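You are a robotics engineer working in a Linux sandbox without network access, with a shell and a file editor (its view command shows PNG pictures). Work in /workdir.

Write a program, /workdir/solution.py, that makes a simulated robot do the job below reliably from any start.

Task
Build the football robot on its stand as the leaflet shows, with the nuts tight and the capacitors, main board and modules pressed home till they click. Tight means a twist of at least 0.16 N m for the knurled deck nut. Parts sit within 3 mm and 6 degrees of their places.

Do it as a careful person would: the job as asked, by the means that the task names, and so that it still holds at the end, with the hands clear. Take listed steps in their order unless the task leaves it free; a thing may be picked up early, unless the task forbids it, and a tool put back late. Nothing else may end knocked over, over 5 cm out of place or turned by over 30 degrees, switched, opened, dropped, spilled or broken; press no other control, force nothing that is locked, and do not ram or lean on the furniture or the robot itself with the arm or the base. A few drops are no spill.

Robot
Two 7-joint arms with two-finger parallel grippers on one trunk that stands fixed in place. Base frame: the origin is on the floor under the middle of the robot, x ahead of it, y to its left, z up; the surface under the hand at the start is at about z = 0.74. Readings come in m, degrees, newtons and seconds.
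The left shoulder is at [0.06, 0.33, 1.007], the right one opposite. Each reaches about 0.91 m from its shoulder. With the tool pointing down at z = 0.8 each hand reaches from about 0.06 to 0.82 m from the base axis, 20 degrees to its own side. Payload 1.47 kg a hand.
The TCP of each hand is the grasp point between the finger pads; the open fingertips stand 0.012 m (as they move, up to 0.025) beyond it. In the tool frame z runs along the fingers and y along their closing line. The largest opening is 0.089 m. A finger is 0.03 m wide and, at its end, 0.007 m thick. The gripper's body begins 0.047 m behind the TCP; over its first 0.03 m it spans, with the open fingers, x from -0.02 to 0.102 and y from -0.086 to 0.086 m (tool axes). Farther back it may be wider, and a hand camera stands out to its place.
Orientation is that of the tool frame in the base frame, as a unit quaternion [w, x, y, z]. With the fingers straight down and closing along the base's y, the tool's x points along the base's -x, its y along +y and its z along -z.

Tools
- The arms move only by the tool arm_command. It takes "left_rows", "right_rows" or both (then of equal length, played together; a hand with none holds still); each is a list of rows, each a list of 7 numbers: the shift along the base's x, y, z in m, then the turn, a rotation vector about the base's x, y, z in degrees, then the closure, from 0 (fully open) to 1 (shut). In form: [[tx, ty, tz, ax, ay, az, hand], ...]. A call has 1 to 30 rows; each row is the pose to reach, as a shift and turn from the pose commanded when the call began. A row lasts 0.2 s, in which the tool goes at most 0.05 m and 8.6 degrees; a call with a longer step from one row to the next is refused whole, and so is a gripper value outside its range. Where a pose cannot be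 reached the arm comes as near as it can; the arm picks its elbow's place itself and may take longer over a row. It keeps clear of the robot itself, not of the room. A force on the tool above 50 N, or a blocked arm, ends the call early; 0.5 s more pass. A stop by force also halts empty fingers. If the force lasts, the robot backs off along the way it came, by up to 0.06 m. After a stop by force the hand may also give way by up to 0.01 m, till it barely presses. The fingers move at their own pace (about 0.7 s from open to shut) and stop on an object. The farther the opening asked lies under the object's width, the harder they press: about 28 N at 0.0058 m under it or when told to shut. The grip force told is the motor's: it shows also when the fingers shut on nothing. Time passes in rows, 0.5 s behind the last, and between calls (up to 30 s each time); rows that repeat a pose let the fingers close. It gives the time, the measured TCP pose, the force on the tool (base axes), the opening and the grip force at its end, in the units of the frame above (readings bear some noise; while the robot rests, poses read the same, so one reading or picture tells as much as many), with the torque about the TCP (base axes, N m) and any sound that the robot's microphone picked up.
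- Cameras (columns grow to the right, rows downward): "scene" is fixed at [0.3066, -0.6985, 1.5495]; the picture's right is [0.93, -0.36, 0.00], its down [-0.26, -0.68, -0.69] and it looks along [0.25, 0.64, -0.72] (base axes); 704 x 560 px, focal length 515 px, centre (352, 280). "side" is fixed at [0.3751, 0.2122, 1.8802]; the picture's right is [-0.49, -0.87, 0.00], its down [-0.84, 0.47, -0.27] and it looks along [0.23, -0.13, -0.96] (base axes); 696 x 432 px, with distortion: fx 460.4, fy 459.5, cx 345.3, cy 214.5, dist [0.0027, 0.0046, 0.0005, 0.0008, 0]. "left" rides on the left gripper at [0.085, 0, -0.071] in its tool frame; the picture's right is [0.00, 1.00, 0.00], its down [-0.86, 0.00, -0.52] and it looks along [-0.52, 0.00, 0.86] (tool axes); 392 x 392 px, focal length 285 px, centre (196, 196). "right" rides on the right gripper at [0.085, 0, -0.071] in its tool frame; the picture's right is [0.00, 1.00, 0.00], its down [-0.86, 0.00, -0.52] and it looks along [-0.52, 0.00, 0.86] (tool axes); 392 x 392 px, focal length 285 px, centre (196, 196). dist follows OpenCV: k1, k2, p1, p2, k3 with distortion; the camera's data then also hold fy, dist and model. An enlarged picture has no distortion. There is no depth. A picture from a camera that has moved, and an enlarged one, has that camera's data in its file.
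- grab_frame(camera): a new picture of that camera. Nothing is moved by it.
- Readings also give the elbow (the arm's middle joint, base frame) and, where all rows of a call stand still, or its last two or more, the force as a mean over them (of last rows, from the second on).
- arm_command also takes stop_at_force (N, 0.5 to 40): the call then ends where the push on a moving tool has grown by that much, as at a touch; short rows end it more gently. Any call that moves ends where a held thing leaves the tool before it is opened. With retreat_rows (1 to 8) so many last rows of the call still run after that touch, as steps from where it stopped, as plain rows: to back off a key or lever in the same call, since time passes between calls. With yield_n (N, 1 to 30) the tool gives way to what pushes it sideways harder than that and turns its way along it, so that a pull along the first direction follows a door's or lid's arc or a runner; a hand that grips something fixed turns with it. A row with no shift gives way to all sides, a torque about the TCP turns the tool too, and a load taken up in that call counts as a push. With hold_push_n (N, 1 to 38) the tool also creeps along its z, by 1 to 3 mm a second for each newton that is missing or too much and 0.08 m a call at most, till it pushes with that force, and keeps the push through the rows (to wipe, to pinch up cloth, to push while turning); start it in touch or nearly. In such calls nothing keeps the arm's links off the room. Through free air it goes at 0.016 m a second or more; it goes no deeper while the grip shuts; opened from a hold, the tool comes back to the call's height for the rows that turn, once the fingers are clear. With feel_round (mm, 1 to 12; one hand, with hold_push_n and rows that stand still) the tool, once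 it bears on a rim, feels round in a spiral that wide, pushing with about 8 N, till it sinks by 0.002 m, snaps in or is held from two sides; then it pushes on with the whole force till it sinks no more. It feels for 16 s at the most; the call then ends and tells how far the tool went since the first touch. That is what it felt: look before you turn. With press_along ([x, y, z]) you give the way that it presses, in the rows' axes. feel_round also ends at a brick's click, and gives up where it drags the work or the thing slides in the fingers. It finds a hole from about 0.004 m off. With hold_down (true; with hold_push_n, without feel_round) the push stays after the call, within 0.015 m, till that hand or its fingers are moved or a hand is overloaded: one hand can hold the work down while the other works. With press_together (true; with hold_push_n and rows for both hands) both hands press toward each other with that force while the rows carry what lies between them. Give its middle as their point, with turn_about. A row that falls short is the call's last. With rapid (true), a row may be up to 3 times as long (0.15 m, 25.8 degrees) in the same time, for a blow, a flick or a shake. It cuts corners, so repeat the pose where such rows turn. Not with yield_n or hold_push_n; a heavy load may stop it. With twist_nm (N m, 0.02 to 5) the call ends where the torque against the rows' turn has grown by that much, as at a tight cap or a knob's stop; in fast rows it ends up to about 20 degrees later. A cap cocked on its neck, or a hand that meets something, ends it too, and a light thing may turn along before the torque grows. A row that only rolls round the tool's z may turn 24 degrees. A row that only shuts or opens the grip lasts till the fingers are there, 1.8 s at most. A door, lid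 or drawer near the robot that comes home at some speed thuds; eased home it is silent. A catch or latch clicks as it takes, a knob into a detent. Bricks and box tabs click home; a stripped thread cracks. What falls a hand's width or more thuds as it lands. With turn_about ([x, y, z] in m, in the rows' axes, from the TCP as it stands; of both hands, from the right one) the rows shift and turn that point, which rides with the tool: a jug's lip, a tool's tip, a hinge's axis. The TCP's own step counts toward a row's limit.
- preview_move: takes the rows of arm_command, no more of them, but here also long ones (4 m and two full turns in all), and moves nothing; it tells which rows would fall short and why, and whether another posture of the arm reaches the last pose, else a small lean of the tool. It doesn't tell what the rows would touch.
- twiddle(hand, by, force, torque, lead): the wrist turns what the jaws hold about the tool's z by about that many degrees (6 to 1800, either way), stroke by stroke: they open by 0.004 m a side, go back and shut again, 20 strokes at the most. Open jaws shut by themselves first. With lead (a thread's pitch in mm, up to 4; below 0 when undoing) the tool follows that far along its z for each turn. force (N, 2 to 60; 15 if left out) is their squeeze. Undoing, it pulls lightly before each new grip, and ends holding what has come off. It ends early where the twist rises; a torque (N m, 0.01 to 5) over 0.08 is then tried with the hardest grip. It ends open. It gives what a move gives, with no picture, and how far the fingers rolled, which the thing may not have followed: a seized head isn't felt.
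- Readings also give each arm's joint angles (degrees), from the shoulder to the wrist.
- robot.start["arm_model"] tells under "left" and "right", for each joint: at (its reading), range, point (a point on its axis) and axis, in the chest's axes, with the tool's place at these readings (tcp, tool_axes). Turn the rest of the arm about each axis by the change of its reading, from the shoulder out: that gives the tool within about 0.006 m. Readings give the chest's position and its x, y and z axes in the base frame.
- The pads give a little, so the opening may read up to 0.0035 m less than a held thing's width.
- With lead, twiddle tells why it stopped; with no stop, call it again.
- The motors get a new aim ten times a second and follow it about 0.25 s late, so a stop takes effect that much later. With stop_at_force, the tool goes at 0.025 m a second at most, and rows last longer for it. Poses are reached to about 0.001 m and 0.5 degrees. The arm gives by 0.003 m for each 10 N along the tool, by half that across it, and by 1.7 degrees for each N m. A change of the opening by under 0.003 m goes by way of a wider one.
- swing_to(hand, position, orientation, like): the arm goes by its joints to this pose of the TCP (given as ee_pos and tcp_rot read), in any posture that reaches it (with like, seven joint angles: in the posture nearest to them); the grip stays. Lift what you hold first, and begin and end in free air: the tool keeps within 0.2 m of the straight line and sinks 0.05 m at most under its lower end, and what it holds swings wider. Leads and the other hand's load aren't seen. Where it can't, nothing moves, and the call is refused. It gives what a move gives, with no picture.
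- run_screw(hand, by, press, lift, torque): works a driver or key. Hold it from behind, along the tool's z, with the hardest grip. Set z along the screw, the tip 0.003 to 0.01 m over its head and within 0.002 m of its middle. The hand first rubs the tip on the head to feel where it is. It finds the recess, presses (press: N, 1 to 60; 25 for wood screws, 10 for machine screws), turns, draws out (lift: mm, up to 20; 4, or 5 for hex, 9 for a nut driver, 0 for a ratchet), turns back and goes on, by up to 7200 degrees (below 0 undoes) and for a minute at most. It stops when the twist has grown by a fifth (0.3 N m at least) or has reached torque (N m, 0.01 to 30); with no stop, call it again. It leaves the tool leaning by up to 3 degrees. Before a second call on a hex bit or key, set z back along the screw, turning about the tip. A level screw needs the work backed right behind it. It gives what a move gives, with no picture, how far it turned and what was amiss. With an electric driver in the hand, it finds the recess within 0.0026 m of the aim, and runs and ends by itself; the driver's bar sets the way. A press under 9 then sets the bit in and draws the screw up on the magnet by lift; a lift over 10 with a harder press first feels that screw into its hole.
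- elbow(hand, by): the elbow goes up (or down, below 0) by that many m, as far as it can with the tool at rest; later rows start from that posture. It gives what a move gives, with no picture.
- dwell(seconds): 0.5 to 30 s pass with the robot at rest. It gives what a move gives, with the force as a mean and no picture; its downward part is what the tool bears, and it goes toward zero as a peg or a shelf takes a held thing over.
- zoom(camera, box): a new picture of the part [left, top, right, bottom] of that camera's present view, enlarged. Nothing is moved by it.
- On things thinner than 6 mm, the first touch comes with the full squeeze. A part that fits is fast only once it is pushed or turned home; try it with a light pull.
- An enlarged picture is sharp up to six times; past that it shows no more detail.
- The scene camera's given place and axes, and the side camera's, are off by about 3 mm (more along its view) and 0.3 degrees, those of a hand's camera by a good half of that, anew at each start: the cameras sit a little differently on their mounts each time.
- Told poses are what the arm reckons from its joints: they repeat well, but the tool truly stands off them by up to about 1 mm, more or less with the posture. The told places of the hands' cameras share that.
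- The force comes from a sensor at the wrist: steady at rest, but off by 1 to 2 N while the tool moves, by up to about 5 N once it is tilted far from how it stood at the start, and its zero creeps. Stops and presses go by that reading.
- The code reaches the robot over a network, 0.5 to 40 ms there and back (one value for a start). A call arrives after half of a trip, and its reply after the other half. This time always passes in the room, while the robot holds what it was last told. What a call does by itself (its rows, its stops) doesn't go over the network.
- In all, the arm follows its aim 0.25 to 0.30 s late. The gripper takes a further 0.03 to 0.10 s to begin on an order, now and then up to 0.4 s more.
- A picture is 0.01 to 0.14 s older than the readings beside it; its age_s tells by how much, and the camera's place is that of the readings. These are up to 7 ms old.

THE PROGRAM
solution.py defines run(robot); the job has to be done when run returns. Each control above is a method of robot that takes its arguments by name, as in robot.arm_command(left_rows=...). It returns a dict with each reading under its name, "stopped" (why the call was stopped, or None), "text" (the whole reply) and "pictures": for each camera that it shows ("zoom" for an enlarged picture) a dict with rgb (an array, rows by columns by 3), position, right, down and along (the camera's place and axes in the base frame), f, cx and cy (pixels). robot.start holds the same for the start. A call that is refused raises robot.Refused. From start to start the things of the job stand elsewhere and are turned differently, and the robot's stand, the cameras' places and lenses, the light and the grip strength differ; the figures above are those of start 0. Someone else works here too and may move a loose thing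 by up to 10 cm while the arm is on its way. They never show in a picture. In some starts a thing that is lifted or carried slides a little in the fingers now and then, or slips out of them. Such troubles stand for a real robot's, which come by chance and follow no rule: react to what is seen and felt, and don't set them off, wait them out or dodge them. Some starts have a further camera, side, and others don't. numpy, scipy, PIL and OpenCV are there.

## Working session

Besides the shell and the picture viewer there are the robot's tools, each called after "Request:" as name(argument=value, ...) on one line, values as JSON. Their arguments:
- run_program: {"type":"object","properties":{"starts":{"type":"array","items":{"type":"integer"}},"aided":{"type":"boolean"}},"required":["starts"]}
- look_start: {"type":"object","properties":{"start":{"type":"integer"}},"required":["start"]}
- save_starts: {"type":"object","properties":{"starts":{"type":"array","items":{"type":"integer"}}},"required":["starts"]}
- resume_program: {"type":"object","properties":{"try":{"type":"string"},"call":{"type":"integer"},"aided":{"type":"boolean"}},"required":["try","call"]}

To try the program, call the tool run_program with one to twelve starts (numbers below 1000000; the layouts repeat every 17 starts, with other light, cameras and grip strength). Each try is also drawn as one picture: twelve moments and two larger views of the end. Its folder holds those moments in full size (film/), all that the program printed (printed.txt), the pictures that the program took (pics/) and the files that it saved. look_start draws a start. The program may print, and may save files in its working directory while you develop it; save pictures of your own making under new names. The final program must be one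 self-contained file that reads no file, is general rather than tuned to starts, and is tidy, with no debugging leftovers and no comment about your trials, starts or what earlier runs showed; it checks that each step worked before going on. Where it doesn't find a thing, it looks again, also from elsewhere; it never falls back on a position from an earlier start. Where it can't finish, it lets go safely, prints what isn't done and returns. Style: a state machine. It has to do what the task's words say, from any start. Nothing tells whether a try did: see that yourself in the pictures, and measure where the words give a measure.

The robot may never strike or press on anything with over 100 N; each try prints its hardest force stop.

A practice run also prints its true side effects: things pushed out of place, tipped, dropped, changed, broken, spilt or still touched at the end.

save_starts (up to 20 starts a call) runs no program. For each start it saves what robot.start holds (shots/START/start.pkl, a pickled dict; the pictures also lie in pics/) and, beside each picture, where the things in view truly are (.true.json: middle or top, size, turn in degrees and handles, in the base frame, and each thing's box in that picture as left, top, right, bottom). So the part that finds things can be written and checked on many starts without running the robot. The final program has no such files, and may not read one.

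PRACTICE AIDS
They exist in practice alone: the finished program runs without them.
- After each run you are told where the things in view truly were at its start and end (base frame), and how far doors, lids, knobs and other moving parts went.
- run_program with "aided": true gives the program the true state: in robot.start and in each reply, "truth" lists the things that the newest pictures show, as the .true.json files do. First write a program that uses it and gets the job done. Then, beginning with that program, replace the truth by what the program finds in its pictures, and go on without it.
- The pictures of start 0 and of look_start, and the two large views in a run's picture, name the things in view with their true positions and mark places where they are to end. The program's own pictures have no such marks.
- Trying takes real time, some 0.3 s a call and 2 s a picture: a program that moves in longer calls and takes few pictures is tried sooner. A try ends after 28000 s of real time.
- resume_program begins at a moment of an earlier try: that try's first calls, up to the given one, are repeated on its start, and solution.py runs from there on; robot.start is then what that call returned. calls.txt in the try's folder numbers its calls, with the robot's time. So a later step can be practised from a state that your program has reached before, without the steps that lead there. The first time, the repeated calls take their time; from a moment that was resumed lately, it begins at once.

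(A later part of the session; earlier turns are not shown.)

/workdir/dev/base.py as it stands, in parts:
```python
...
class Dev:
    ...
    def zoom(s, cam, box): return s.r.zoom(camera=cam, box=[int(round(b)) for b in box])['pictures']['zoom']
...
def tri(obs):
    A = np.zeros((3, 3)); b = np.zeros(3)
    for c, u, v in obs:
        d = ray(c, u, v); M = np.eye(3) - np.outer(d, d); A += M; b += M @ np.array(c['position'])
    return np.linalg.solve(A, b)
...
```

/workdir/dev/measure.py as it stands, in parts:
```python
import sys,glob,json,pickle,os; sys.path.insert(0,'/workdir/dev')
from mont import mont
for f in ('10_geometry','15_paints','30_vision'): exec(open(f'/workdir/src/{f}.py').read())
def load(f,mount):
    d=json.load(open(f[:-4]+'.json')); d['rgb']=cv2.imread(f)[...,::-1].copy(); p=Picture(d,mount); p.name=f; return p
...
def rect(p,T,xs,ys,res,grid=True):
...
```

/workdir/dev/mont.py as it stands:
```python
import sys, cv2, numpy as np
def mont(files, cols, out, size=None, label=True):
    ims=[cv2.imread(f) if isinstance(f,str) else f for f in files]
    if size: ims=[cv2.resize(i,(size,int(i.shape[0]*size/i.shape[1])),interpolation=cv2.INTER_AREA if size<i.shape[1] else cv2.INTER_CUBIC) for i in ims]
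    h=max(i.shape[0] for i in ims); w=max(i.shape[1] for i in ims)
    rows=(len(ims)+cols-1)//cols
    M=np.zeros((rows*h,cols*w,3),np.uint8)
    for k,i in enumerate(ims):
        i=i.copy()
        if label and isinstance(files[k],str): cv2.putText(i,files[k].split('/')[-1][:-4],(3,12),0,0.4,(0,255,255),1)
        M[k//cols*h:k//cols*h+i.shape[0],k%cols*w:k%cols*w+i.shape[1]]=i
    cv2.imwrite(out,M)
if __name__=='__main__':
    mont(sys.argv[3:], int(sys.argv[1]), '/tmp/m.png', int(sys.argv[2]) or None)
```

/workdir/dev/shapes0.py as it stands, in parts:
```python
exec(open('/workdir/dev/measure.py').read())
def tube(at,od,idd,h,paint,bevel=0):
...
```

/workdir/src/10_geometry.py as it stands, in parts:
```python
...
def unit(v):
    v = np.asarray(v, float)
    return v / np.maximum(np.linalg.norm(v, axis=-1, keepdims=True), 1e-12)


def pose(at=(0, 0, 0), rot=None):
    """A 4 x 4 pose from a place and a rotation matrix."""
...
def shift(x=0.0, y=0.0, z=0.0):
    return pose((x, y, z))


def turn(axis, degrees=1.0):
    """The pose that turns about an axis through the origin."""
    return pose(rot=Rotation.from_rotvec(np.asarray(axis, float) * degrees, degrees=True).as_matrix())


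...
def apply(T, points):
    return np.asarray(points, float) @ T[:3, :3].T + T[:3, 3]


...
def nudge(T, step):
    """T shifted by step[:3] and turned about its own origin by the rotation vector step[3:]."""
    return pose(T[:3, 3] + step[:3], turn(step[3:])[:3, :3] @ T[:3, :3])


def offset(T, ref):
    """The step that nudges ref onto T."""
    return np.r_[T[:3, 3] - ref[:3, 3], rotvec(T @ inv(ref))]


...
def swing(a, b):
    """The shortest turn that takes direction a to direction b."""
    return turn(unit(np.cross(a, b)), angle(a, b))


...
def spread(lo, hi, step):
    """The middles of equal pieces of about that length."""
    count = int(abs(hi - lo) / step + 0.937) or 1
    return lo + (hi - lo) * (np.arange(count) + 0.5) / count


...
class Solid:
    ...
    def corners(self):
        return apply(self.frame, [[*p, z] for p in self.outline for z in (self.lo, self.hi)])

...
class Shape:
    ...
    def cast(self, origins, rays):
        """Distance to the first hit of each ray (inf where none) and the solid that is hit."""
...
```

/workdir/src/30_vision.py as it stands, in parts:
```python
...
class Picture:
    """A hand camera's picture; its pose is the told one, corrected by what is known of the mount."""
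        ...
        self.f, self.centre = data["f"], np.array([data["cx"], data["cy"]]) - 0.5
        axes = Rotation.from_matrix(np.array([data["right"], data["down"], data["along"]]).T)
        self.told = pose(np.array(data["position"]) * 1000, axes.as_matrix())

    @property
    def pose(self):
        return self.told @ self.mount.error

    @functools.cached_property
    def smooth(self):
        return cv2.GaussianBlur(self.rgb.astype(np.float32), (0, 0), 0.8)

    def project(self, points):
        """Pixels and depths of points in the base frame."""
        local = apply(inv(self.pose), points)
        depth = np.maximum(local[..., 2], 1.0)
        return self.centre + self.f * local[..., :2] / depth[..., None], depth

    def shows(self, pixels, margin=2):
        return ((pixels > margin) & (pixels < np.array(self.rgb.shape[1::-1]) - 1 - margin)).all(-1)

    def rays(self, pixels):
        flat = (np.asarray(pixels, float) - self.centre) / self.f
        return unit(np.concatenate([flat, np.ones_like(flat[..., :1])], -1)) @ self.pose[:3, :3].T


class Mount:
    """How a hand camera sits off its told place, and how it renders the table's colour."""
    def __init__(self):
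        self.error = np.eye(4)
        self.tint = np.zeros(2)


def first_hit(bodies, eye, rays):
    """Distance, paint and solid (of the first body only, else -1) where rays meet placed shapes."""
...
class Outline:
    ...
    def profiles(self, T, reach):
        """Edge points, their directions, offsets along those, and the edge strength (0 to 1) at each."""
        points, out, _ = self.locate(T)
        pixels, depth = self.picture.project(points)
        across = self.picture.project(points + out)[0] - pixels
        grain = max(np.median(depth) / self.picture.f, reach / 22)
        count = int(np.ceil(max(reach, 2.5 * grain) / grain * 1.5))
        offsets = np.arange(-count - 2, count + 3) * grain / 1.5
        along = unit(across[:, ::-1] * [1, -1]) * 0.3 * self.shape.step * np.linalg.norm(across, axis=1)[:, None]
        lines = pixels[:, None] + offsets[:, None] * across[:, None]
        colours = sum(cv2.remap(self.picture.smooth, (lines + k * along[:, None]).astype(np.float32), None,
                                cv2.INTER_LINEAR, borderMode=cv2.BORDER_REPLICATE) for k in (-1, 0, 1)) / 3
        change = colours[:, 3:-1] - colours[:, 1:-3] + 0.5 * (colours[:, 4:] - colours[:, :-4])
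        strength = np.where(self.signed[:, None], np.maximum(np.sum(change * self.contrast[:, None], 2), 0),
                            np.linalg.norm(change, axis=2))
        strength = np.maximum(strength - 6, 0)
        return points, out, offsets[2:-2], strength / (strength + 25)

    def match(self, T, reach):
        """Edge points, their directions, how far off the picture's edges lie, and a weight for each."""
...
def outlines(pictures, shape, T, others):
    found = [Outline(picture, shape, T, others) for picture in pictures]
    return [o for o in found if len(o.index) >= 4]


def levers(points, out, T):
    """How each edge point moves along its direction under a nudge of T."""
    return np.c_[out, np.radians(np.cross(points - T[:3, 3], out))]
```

View /tmp/m.png

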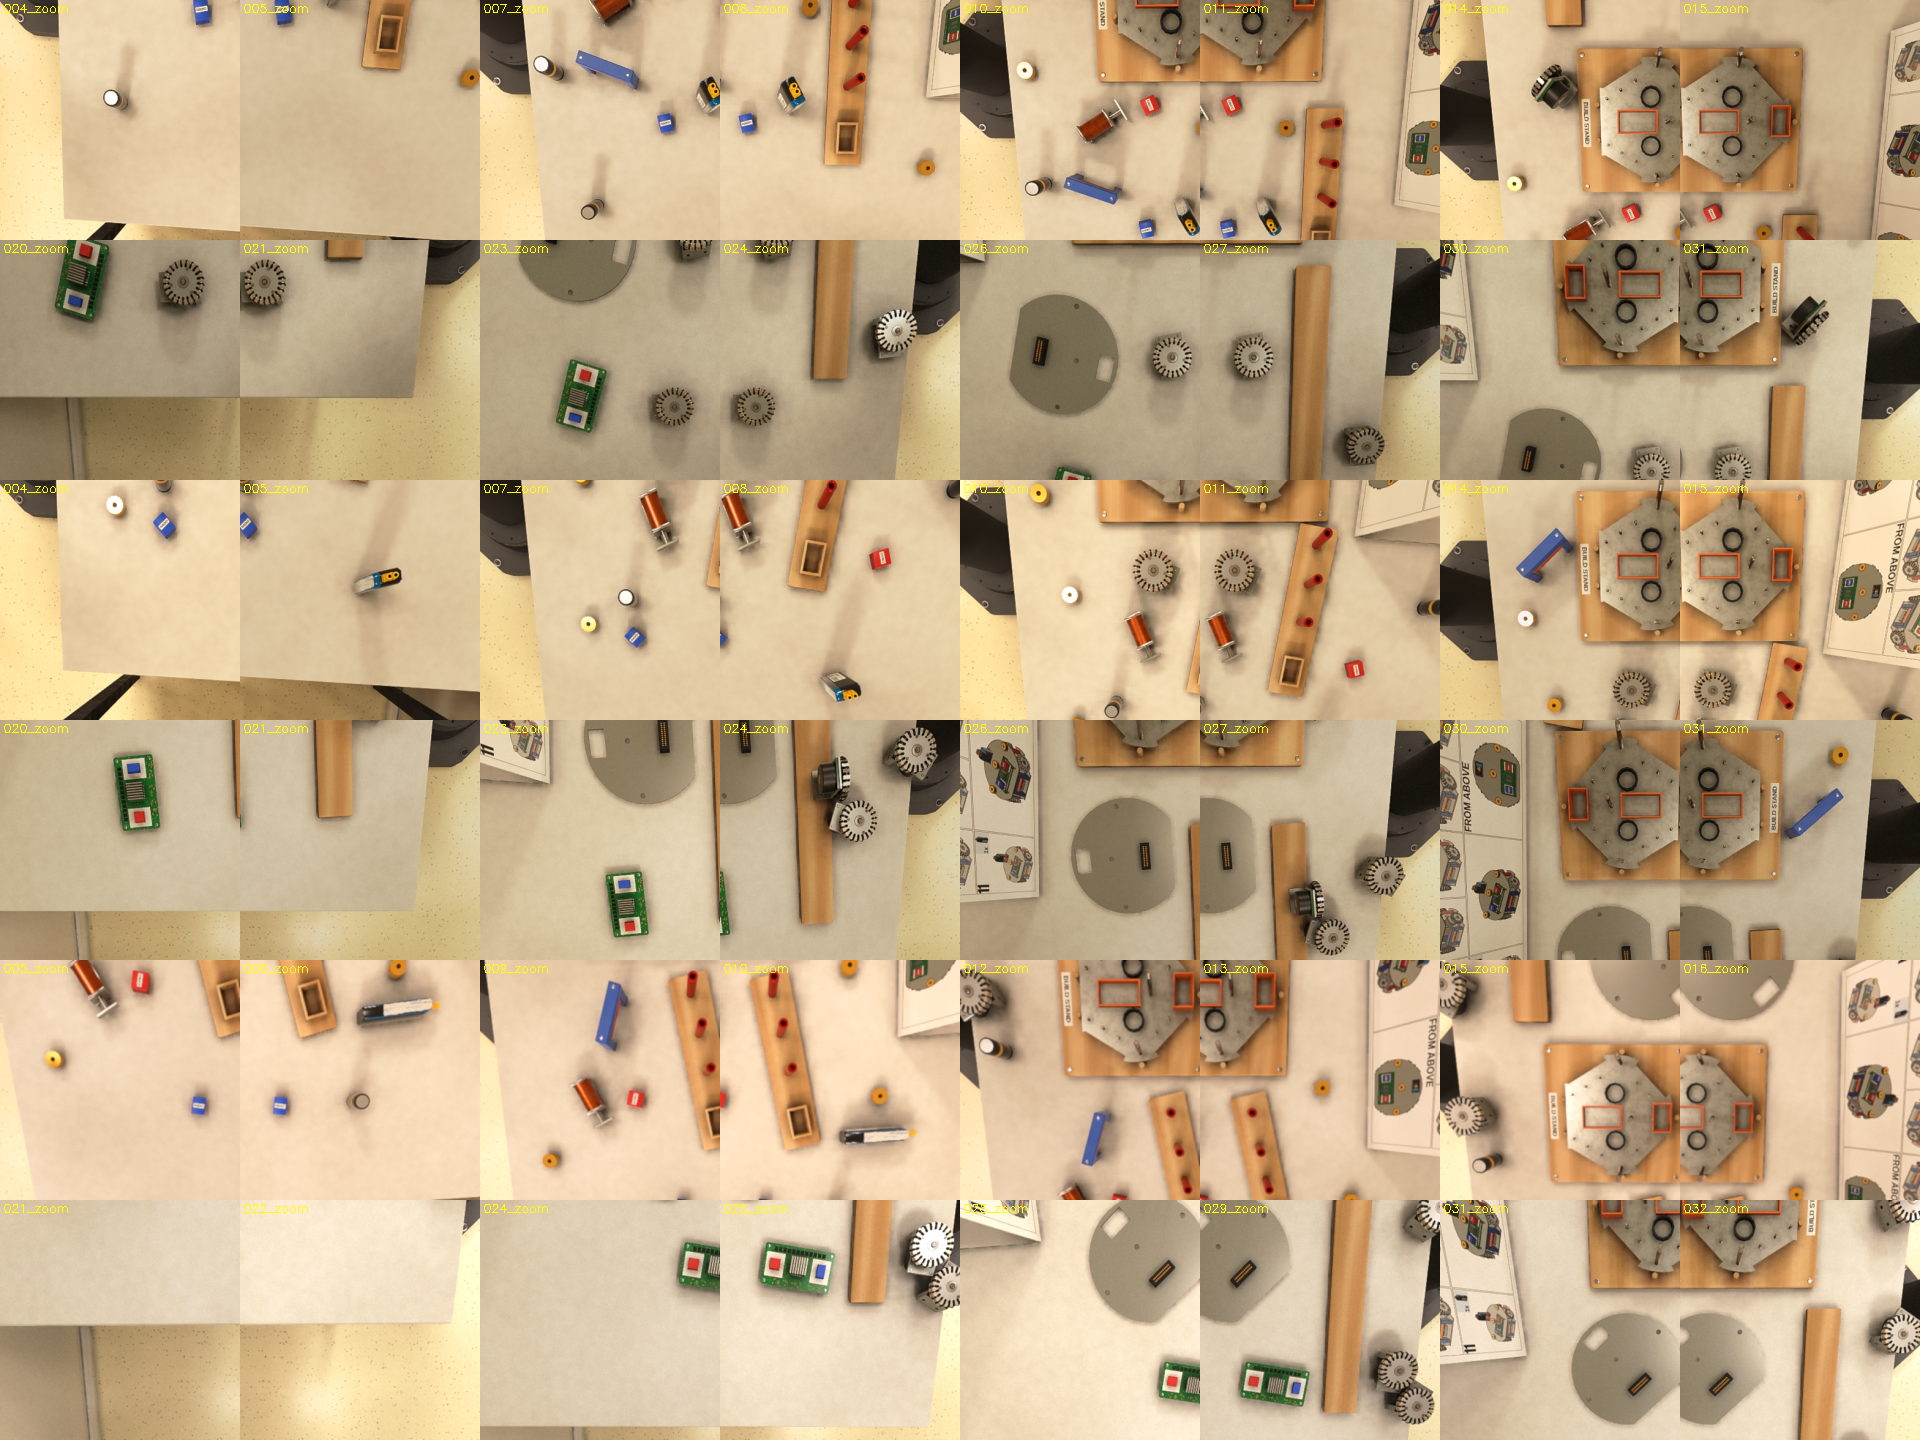

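```bash
cd /workdir; cat > dev/data.py <<'EOF'
import sys,glob,json,pickle,os,time; sys.path.insert(0,'/workdir/dev')
from mont import mont
for f in sorted(glob.glob('/workdir/src/[0-3]*.py')): exec(compile(open(f).read(),f,'exec'))
src=open('/workdir/dev/measure.py').read(); exec(src[src.index('def load'):])
np.set_printoptions(precision=2,suppress=True,linewidth=170)
SH={'drive unit':DRIVE,'kicker solenoid':SOLENOID,'dribbler head':DRIBBLER,'spacer sleeve':SLEEVE,'deck plate':DECK,'battery pack':BATTERY,'kicker capacitor':CAPACITOR,'knurled deck nut':NUT,'main board':BOARD}
def survey_pics(run):
    fs=sorted(glob.glob(f'/workdir/runs/{run}/pics/*zoom.png'))[:16]; MR,ML=Mount(),Mount()
    return [load(f,MR if k<8 else ML) for k,f in enumerate(fs)]
def true_pose(t):
    sh=SH[t['name']]; R=turn(Z,t['yaw'])
    if t['name']=='drive unit' and t['tilt']>90: R=turn(Z,t['yaw']+180)@turn(Y,-t['tilt'])
    elif t['name']=='drive unit': R=R@turn(Y,-t['tilt'])
    return shift(*np.array(t['centre'])*1000)@R@shift(*-sh.middle)
EOF
python3 - <<'EOF'
exec(open('/workdir/dev/data.py').read())
import collections
by=collections.defaultdict(list); names=set()
for s in (0,1,2,4,5,7):
    ps=survey_pics(f'007_start{s}'); tr=json.load(open(f'runs/007_start{s}/truth.json')); names|={t['name'] for t in tr}
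    ref={}
    for M in (ps[0].mount,ps[-1].mount):
        g=np.array([[x,y,740] for x in range(400,750,10) for y in range(-500,500,10)]); c=[]
        for p in ps:
            if p.mount is M:
                uv=p.project(g)[0]; uv=uv[p.shows(uv)].astype(int); c.append(p.rgb[uv[:,1],uv[:,0]])
        ref[M]=np.median(np.concatenate(c),0); print(s,ref[M],end='')
    for t in tr:
        if t['name'] not in SH or (t['tilt']>0 and t['centre'][2]!=0.759): continue
        sh=SH[t['name']]; T=true_pose(t)
        for p in ps:
            c,d=p.project(apply(T,sh.middle))
            if not p.shows(c,10): continue
            r=int(sh.radius*p.f/d); U=np.stack(np.meshgrid(np.arange(-r,r)+int(c[0]),np.arange(-r,r)+int(c[1])),-1)
            paint=first_hit([(sh,T)],p.pose[:3,3],p.rays(U.reshape(-1,2)))[1].reshape(U.shape[:2])
            for k in np.unique(paint):
                m=ndimage.binary_erosion(paint==k,iterations=2)&p.shows(U)
                if m.any(): by[(PAINT_NAMES[k] if k>=0 else 'around',t['name'].split()[-1] if k>=0 else '')].append(p.rgb[U[m][:,1],U[m][:,0]]/ref[p.mount])
        if t['name']=='spacer sleeve':
            for p in ps:
                uv=p.project(apply(T,[[x,y,0] for x in(-25,25) for y in (-10,0,10)]))[0]; uv=uv[p.shows(uv)].astype(int); by[('wood','')].append(p.rgb[uv[:,1],uv[:,0]]/ref[p.mount])
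print(names)
for k in sorted(by):
    c=np.concatenate(by[k]).astype(np.float32); hsv=cv2.cvtColor(c[None],cv2.COLOR_RGB2HSV)[0]; h=(hsv[:,0]+60)%360-60
    sat=(c.max(1)-c.min(1))/(c.max(1)+.15); q=(5,25,50,75,95)
    print(k,len(c),np.median(c,0),'h',np.percentile(h,q).round(),'s',np.percentile(sat,q),'v',np.percentile(c.max(1),q))
EOF
```

```text
0 [221. 198. 162.]0 [224. 193. 155.]1 [221. 184. 154.]1 [225. 207. 179.]2 [219. 201. 164.]2 [200. 172. 137.]4 [210. 183. 148.]4 [175. 155. 126.]5 [216. 180. 147.]5 [212. 200. 170.]7 [219. 192. 154.]7 [182. 156. 127.]{'kicker solenoid', 'battery pack', 'deck plate', 'kicker capacitor', 'drive unit', 'dribbler head', 'knurled deck nut', 'spacer sleeve'}
('around', '') 686426 [0.97 0.94 0.94] h [ -6.  33.  76. 192. 223.] s [0.01 0.02 0.03 0.08 0.39] v [0.63 0.86 0.98 1.07 1.18]
('black', 'capacitor') 5181 [0.46 0.43 0.39] h [  5.  27.  34.  41. 224.] s [0.01 0.03 0.06 0.13 0.38] v [0.21 0.32 0.46 0.61 0.84]
('black', 'nut') 458 [0.68 0.51 0.19] h [ 24.  34.  38.  42. 192.] s [0.15 0.49 0.59 0.65 0.72] v [0.19 0.38 0.68 0.97 1.42]
('black', 'pack') 7368 [0.31 0.31 0.3 ] h [ -4.  25.  33.  82. 236.] s [0.01 0.04 0.07 0.11 0.5 ] v [0.16 0.2  0.34 0.63 0.97]
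('black', 'plate') 7996 [0.29 0.23 0.17] h [  6.  32.  35.  40. 174.] s [0.03 0.08 0.29 0.43 0.59] v [0.14 0.2  0.3  0.51 0.77]
('black', 'sleeve') 814 [0.48 0.05 0.01] h [0. 0. 3. 5. 9.] s [0.46 0.62 0.7  0.73 0.77] v [0.13 0.26 0.48 0.7  0.81]
('black', 'unit') 5295 [0.26 0.24 0.22] h [-32.  12.  29.  40. 250.] s [0.02 0.04 0.07 0.17 0.27] v [0.15 0.2  0.26 0.39 0.71]
('blue', 'head') 26890 [0.37 0.51 0.98] h [224. 225. 226. 227. 233.] s [0.18 0.43 0.54 0.57 0.6 ] v [0.55 0.81 0.98 1.04 1.09]
('green', 'unit') 291 [0.27 0.35 0.25] h [ 59.  94. 125. 154. 197.] s [0.08 0.14 0.21 0.29 0.36] v [0.06 0.18 0.35 0.6  0.98]
('metal', 'capacitor') 5250 [0.97 0.99 1.04] h [-29. 152. 215. 222. 275.] s [0.01 0.02 0.08 0.23 0.29] v [0.58 0.82 1.04 1.54 1.73]
('metal', 'head') 43 [0.6  0.66 0.99] h [224. 226. 227. 228. 231.] s [0.17 0.25 0.32 0.46 0.51] v [0.78 0.92 0.99 1.12 1.39]
('metal', 'pack') 814 [0.94 0.95 0.95] h [ 18. 154. 206. 216. 228.] s [0.   0.01 0.02 0.05 0.09] v [0.8  0.9  0.96 1.02 1.09]
('metal', 'plate') 306784 [0.69 0.7  0.66] h [ 33.  45.  70. 108. 167.] s [0.02 0.04 0.06 0.07 0.08] v [0.61 0.67 0.71 0.78 0.9 ]
('metal', 'solenoid') 5365 [0.56 0.53 0.49] h [ 18.  33.  39.  95. 225.] s [0.02 0.06 0.1  0.13 0.21] v [0.34 0.45 0.56 0.74 1.25]
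('metal', 'unit') 76280 [0.78 0.79 0.79] h [ 12.  42. 189. 217. 236.] s [0.01 0.03 0.07 0.15 0.28] v [0.31 0.61 0.8  1.11 1.63]
('orange', 'head') 95 [0.63 0.32 0.16] h [-31.  -1.  20.  21. 289.] s [0.26 0.29 0.62 0.68 0.7 ] v [0.49 0.54 0.63 0.69 0.73]
('orange', 'solenoid') 18305 [0.62 0.25 0.07] h [16. 19. 20. 21. 26.] s [0.15 0.62 0.71 0.74 0.76] v [0.49 0.57 0.62 0.75 1.12]
('red', 'sleeve') 10894 [0.71 0.22 0.14] h [ 3.  7.  9. 14. 27.] s [0.38 0.56 0.64 0.7  0.75] v [0.5  0.65 0.71 0.75 0.85]
('table', 'plate') 9848 [0.99 1.   1.  ] h [ -3.  24. 172. 190. 215.] s [0.01 0.02 0.03 0.05 0.08] v [0.67 0.91 1.01 1.1  1.24]
('teal', 'pack') 1519 [0.26 0.48 0.73] h [197. 207. 209. 213. 223.] s [0.02 0.16 0.52 0.67 0.72] v [0.52 0.64 0.73 0.94 1.13]
('white', 'pack') 1067 [0.89 0.88 0.89] h [-20.  24.  48. 230. 264.] s [0.01 0.02 0.03 0.07 0.23] v [0.33 0.7  0.9  1.03 1.27]
('wood', '') 317 [0.89 0.74 0.53] h [14. 33. 35. 36. 44.] s [0.02 0.32 0.35 0.38 0.41] v [0.65 0.81 0.89 0.99 1.05]
('yellow', 'capacitor') 16 [0.42 0.34 0.22] h [29. 31. 36. 38. 39.] s [0.13 0.2  0.35 0.46 0.53] v [0.25 0.27 0.42 0.69 0.92]
('yellow', 'nut') 16410 [0.96 0.73 0.29] h [ 35.  38.  39.  54. 219.] s [0.11 0.27 0.59 0.67 0.69] v [0.66 0.84 0.96 1.16 1.63]
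('yellow', 'pack') 2013 [1.   0.77 0.14] h [28. 42. 45. 48. 51.] s [0.42 0.61 0.7  0.78 0.85] v [0.2  0.71 1.   1.09 1.19]
```

```bash
cd /workdir; cat > src/15_paints.py <<'EOF'
# ---------------------------------------------------------------- paints

HUES = ("dark", "red", "orange", "yellow", "green", "blue", "wood")

# Typical colour of each paint, and how strongly it answers to each of the hue maps.
PAINTS = {
    "metal": ((125, 120, 100), {"dark": 0.25}),
    "black": ((35, 32, 28), {"dark": 0.9}),
    "print": ((110, 100, 85), {"dark": 0.5}),
    "red": ((170, 25, 20), {"red": 1}),
    "orange": ((175, 65, 20), {"orange": 1}),
    "yellow": ((205, 140, 35), {"yellow": 1}),
    "green": ((25, 85, 35), {"green": 0.9}),
    "blue": ((45, 65, 140), {"blue": 1}),
    "teal": ((15, 85, 115), {"blue": 0.7}),
    "wood": ((180, 125, 65), {"wood": 1}),
    "white": ((215, 200, 170), {}),
    "finger": ((30, 28, 25), {"dark": 0.9}),
    "table": ((185, 170, 145), {}),
}
PAINT_NAMES = list(PAINTS)
PAINT_RGB = np.array([rgb for rgb, _ in PAINTS.values()], float)
PAINT_HUES = np.array([[hues.get(h, 0) for h in HUES] for _, hues in PAINTS.values()], np.float32)
SHINY = np.isin(PAINT_NAMES, ["metal"])
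VIVID = np.isin(PAINT_NAMES, ["black", "red", "orange", "green", "blue"])


def hue_maps(rgb, white):
    """How much each pixel looks like each of HUES, given the colour of the bare table."""
    colour = (rgb / white).astype(np.float32)
    hue = (cv2.cvtColor(colour, cv2.COLOR_RGB2HSV)[..., 0] + 60) % 360 - 60
    value = colour.max(2)
    strength = (value - colour.min(2)) / (value + 0.15)

    def band(x, *knots):
        return np.interp(x, knots, (0, 1, 1, 0)[:len(knots)])

    vivid = band(strength, 0.36, 0.52)
    maps = [vivid * band(hue, -35, -20, 9, 15), vivid * band(hue, 9, 15, 26, 32),
            band(strength, 0.43, 0.56) * band(hue, 26, 33, 62, 75), band(strength, 0.15, 0.3) * band(hue, 75, 95, 170, 190),
            band(strength, 0.28, 0.44) * band(hue, 185, 200, 250, 270),
            band(strength, 0.18, 0.28, 0.45, 0.56) * band(hue, 20, 28, 42, 50) * band(value, 0.35, 0.55)]
    dark = (1 - band(value, 0.22, 0.85)) * np.clip(1 - sum(maps), 0, 1)
    return np.dstack([dark, *maps]).astype(np.float32)


EOF
python3 - <<'EOF'
s=open('/workdir/src/30_vision.py').read()
s=s.replace('''    def project(self, points):''','''    @functools.cached_property
    def hues(self):
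        return hue_maps(self.rgb, self.mount.white)

    def cover(self, bodies):
        """Which pixels these placed shapes take up."""
        mask = np.zeros(self.rgb.shape[:2], np.uint8)
        for shape, T in bodies:
            for solid in shape.solids:
                pixels, depth = self.project(apply(T, solid.corners()))
                if depth.min() > 5:
                    cv2.fillConvexPoly(mask, cv2.convexHull(np.clip(pixels, -1e4, 1e4).round().astype(np.int32)), 1)
        return mask

    def project(self, points):''')
s=s.replace("self.tint = np.zeros(2)","self.white = np.array([210.0, 185.0, 150.0])")
s+='''def best_step(tables, prior, sigma, rng):
    """The nudge that lays most edge points on edges, sought at random over the spread sigma."""
    step, width = np.zeros(6), np.array(sigma, float)
    total = sum(weight.sum() for *_, weight in tables)
    for count in (1500, 400, 300):
        steps = step + np.r_[[np.zeros(6)], rng.normal(size=(count, 6)) * width]
        worth = -0.004 * total * np.sum(((steps + prior) / sigma) ** 2, 1)
        for lever, offsets, strength, weight in tables:
            column = ((steps @ lever.T - offsets[0]) / (offsets[1] - offsets[0])).round().astype(int)
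            worth += strength[np.arange(len(lever)), np.clip(column, 0, len(offsets) - 1)] @ weight
        step, width = steps[worth.argmax()], width * 0.35
    return step


def refine(shape, T, pictures, sigma, others=(), axes=np.eye(4), capture=True):
    """Fit a placed shape to the edges in pictures.

    sigma: how far T may be off, as three shifts and three turns about the shape's middle in the given axes.
    Returns the pose and the share of its edges that the pictures bear out.
    """
    sigma, rng = np.array(sigma, float), np.random.default_rng(0)
    start = pivot = pose(apply(T, shape.middle), axes[:3, :3])
    to_shape, into_axes = inv(pivot) @ T, np.kron(np.eye(2), axes[:3, :3])
    wide = np.clip(2 * max(sigma[:3].max(), np.radians(sigma[3:].max()) * shape.radius * 0.7), 1.5, 7)
    seen = outlines(pictures, shape, T, others)
    if seen and capture:
        tables = []
        for outline in seen:
            points, out, offsets, strength = outline.profiles(T, wide)
            strength = ndimage.gaussian_filter1d(strength, max(wide / 12 / (offsets[1] - offsets[0]), 0.3))
            strength[:, [0, -1]] = 0
            few = slice(None, None, 1 + len(points) // 400)
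            tables.append((levers(points, out, pivot)[few] @ into_axes, offsets, strength[few], outline.weight[few]))
        pivot = nudge(pivot, into_axes @ best_step(tables, 0, sigma, rng))
    for turn_number, reach in enumerate((wide / 3, wide / 4, wide / 6, 0.8, 0.7, 0.7)):
        reach, T = max(reach, 0.7), pivot @ to_shape
        if turn_number in (0, 3):
            seen = outlines(pictures, shape, T, others)
        normal, pull = np.diag(sigma ** -2), -(offset(pivot, start) @ into_axes) / sigma ** 2
        for outline in seen:
            points, out, found, weight = outline.match(T, reach)
            weight = weight * (1 + (found / max(0.35 * reach, outline.grain)) ** 2) ** -2 / (0.4 + outline.grain) ** 2
            lever = levers(points, out, pivot) @ into_axes
            normal, pull = normal + lever.T @ (lever * weight[:, None]), pull + lever.T @ (weight * found)
        pivot = nudge(pivot, into_axes @ np.linalg.solve(normal, pull))
    return pivot @ to_shape, support(seen, pivot @ to_shape)


def support(seen, T):
    """The share of outlines that lies on edges of the pictures."""
    borne = expected = 0.0
    for outline in seen:
        _, _, found, weight = outline.match(T, 0.7)
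        borne += weight @ (np.abs(found) < 0.3 + outline.grain)
        expected += outline.weight.sum()
    return borne / (expected + 3)


# ---------------------------------------------------------------- search by colour

def sphere_points(count):
    z = spread(-1, 1, 2 / count)
    a = np.arange(len(z)) * np.pi * (3 - np.sqrt(5))
    return np.c_[np.sqrt(1 - z * z) * np.cos(a), np.sqrt(1 - z * z) * np.sin(a), z]


VIEW_DIRECTIONS = sphere_points(150)
SIDES = np.array([Z, -Z, X, -X, Y, -Y])


@functools.lru_cache(None)
def looks(shape):
    """Blurred hue patterns of a shape from every direction: per level of detail the blur, points and hues."""
    size, pitch = 60, shape.radius / 25
    grid = np.stack(np.meshgrid(*[(np.arange(size) - size / 2 + 0.5) * pitch] * 2), -1).reshape(-1, 2)
    levels = {4: [], 2: []}
    for direction in VIEW_DIRECTIONS:
        origins = shape.middle + apply(swing(Z, direction), np.c_[grid, np.full(len(grid), 2 * shape.radius)])
        far, solid = shape.cast(origins, -direction[None].repeat(len(grid), 0))
        hit = np.isfinite(far).reshape(size, size)
        gap, nearest = ndimage.distance_transform_edt(~hit, return_indices=True)
        depth = np.where(hit, far.reshape(size, size), 2 * shape.radius)[tuple(nearest)]
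        points = (origins - depth.reshape(-1, 1) * direction).reshape(size, size, 3)
        hues = PAINT_HUES[shape.paints[solid]].reshape(size, size, -1) * hit[..., None]
        for stride, rows in levels.items():
            keep = np.zeros_like(hit)
            keep[stride // 2::stride, stride // 2::stride] = True
            keep &= gap <= 1.5 * stride
            rows.append(np.c_[points[keep], cv2.GaussianBlur(hues, (0, 0), 0.6 * stride)[keep], keep[keep]])
    padded = {stride: np.array([np.pad(r, ((0, max(map(len, rows)) - len(r)), (0, 0))) for r in rows], np.float32)
              for stride, rows in levels.items()}
    return [(0.6 * stride * pitch, rows) for stride, rows in padded.items()]


class Evidence:
    """The hue maps of some pictures, less what is already accounted for."""

    def __init__(self, pictures, known=()):
        self.pictures = list(pictures)
        self.maps = [np.dstack([p.hues, 1 - p.cover(p.blockers)]).astype(np.float32) for p in pictures]
        self.account_for(known)

    def account_for(self, bodies):
        for picture, maps in zip(self.pictures, self.maps):
            maps[picture.cover(bodies) > 0] *= np.r_[np.zeros(len(HUES)), 0.35].astype(np.float32)
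        self.blurred = {}

    def read(self, k, pixels, blur):
        """Hues and their worth at pixels of one picture, blurred by that many pixels."""
        level = int(round(2 * np.log2(max(blur, 0.7))))
        if (k, level) not in self.blurred:
            shrink = max(1, int(2 ** (level / 2) / 1.5))
            small = cv2.resize(self.maps[k], None, fx=1 / shrink, fy=1 / shrink, interpolation=cv2.INTER_AREA)
            small = cv2.GaussianBlur(small, (0, 0), 2 ** (level / 2) / shrink)
            self.blurred[k, level] = shrink, np.pad(small, ((1, 1), (1, 1), (0, 0)))
        shrink, small = self.blurred[k, level]
        cells = np.clip((pixels + 0.5) / shrink + 1, 0, np.array(small.shape[1::-1]) - 1).astype(np.int32)
        return small[cells[..., 1], cells[..., 0]]

    def peaks(self, shape, area, heights, count):
        """Places within area (x0, x1, y0, y1) where the shape's main hue stands out."""
        rows = looks(shape)[0][1]
        hue = (rows[..., 3:-1].sum((0, 1)) * np.r_[0.3, np.ones(len(HUES) - 1)]).argmax()
        step = np.clip(shape.radius / 4, 4, 12)
        grid = np.stack(np.meshgrid(np.arange(*area[:2], step), np.arange(*area[2:], step), heights, indexing="ij"), -1)
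        total, weight = np.zeros(grid.shape[:3]), np.zeros(grid.shape[:3])
        for k, picture in enumerate(self.pictures):
            pixels, depth = picture.project(grid)
            values = self.read(k, pixels, 0.35 * shape.radius * picture.f / np.median(depth))
            total, weight = total + np.sqrt(values[..., hue]), weight + picture.shows(pixels)
        worth = total / (weight + 0.3) - 0.0007 * (grid[..., 2] - heights[0])
        flat = worth.max(2)
        tops = np.argwhere((flat == ndimage.maximum_filter(flat, 2 * int(0.6 * shape.radius / step) + 1)) & (flat > 0.12))
        tops = sorted(map(tuple, tops), key=lambda cell: -flat[cell])[:count]
        return [grid[cell][worth[cell].argmax()] for cell in tops]

    def rate(self, shape, places, turns, level):
        """For many poses (middle, rotation): how much hue each explains, and how alike model and pictures are."""
        blur, rows = looks(shape)[level]
        used = np.flatnonzero(rows[..., 3:-1].any((0, 1)))
        cross, own, other = np.zeros((3, len(places)))
        for k, picture in enumerate(self.pictures):
            centre, depth = picture.project(np.median(places, 0))
            if not picture.shows(centre, -shape.radius * picture.f / depth):
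                continue
            eye = picture.pose
            view = rows[(np.einsum("hij,hi->hj", turns, eye[:3, 3] - places) @ VIEW_DIRECTIONS.T).argmax(1)]
            into = (eye[:3, :3].T @ turns).astype(np.float32)
            local = (view[..., :3] - shape.middle.astype(np.float32)) @ into.transpose(0, 2, 1)
            local += apply(inv(eye), places)[:, None].astype(np.float32)
            pixels = local[..., :2] * (picture.f / np.maximum(local[..., 2:], 1)) + picture.centre.astype(np.float32)
            values = self.read(k, pixels, blur * picture.f / depth)
            model, seen = view[..., 3 + used], values[..., used]
            cross += np.einsum("hnc,hnc->h", model, seen)
            own += np.einsum("hnc,hnc,hn->h", model, model, values[..., -1])
            other += np.einsum("hnc,hnc,hn->h", seen, seen, view[..., -1])
        return 2 * cross - own, 2 * cross / (own + other + 0.5)

    def search(self, shape, place, width, sides, wobble, rng, lift=True):
        """The likeliest distinct poses of a shape near a place, with the likeness of each.

        sides: the shape's axes that may point up; wobble: how many degrees it may lean beyond that.
        """
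        count = 260 * len(sides) * (3 if wobble else 1)
        bases = np.array([swing(side, Z)[:3, :3] if side[2] > -1 else turn(X, 180)[:3, :3] for side in sides])
        turns = Rotation.from_euler("z", rng.uniform(0, 7, (count, 1))).as_matrix() @ bases[np.arange(count) % len(sides)]
        places = np.tile(np.array(place, float), (count, 1))
        arms = shape.corners - shape.middle
        resting = rng.random(count) < (0.6 if lift else 1)
        spin = 0.0
        for level, keep in ((0, 40), (0, 24), (0, 16), (1, 10), (1, 8), (1, 6)):
            leans = rng.normal(size=(len(places), 3)) * [wobble, wobble, spin]
            turns = Rotation.from_rotvec(leans, degrees=True).as_matrix() @ turns
            places = places + rng.normal(size=places.shape) * width
            floor = TABLE - (turns[:, 2] @ arms.T).min(1)
            places[:, 2] = np.where(resting, floor, np.maximum(places[:, 2], floor))
            gain, likeness = self.rate(shape, places, turns, level)
            worth = gain + likeness * np.abs(gain).max() * 0.7
            worth -= 0.04 * np.abs(worth).max() * ~resting
            chosen = []
            for k in np.argsort(-worth)[:12 * keep]:
                twins = [j for j in chosen if np.trace(turns[k].T @ turns[j]) > 2.75]
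                if len(chosen) < keep and len(twins) < (1 if level else 2):
                    chosen.append(k)
            found = [(pose(places[k], turns[k]) @ shift(*-shape.middle), likeness[k]) for k in chosen]
            if likeness[chosen].max() < 0.25 + 0.1 * level:
                return []
            again = np.repeat(chosen, 40 if level else 20)
            places, turns, resting = places[again], turns[again], resting[again]
            width, wobble, spin = width * 0.6, wobble * 0.65, spin * 0.6 if spin else 10.0
        return found


'''
s=s.replace("grain = max(np.median(depth) / self.picture.f, reach / 22)","self.grain = np.median(depth) / self.picture.f\n        grain = max(self.grain, reach / 22)")
open('/workdir/src/30_vision.py','w').write(s)
EOF
python3 - <<'EOF'
exec(open('/workdir/dev/data.py').read())
# leaflet, rail and rack in rectified views
M=Mount()
p=load('runs/003_start0/pics/002_right.png',M) if os.path.exists('runs/003_start0/pics/002_right.png') else None
print(sorted(os.listdir('runs/003_start0/pics'))[8:12])
ps=survey_pics('007_start7'); 
a=rect(ps[11],shift(0,0,751.5)@turn(Z,-90),(-560,-150),(390,520),.6); b=rect(ps[5],shift(0,0,749)@turn(Z,-100),(-30,260),(640,750),.45)
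ps0=survey_pics('007_start0')
c=rect(ps0[13],shift(0,0,751.5)@turn(Z,-90),(-440,-30),(450,580),.6)
c0=json.load(open('start0/pics/000_scene.json'));c0['rgb']=None; c1=json.load(open('start0/pics/000_side.json')); c1['rgb']=None
A,B=Picture(c0,M),Picture(c1,M)
TL,BL=tri([(A,540,121),(B,257,42)]),tri([(A,448,228),(B,299,151)])
n=None
z=load('runs/002_start0/pics/002_zoom.png',M)
u=unit(TL-BL); print(TL,BL,u)
def onplane(p,uv,o,n):
    d=p.rays(uv); e=p.pose[:3,3]; return e+d*((o-e)@n)/(d@n)
yaw=-4; T=pose(BL)@turn(Z,-90+yaw)@turn(X,55.5)
for uv in((333,24),(141,270),(653,328)): print(apply(inv(T),onplane(z,uv,BL,T[:3,2])))
d=rect(z,T,(-20,440),(-20,320),.6)
mont([a,b,c,d],2,'/tmp/m.png')
EOF
```

```text
['002_right.json', '002_right.png', '003_zoom.json', '003_zoom.png']
[1022.41   69.35 1002.62] [852.52  81.17 755.12] [ 0.57 -0.04  0.82]
[ -5.22 298.57  -0.  ]
[14.69  4.72  0.  ]
[415.87 293.67  -0.  ]
```

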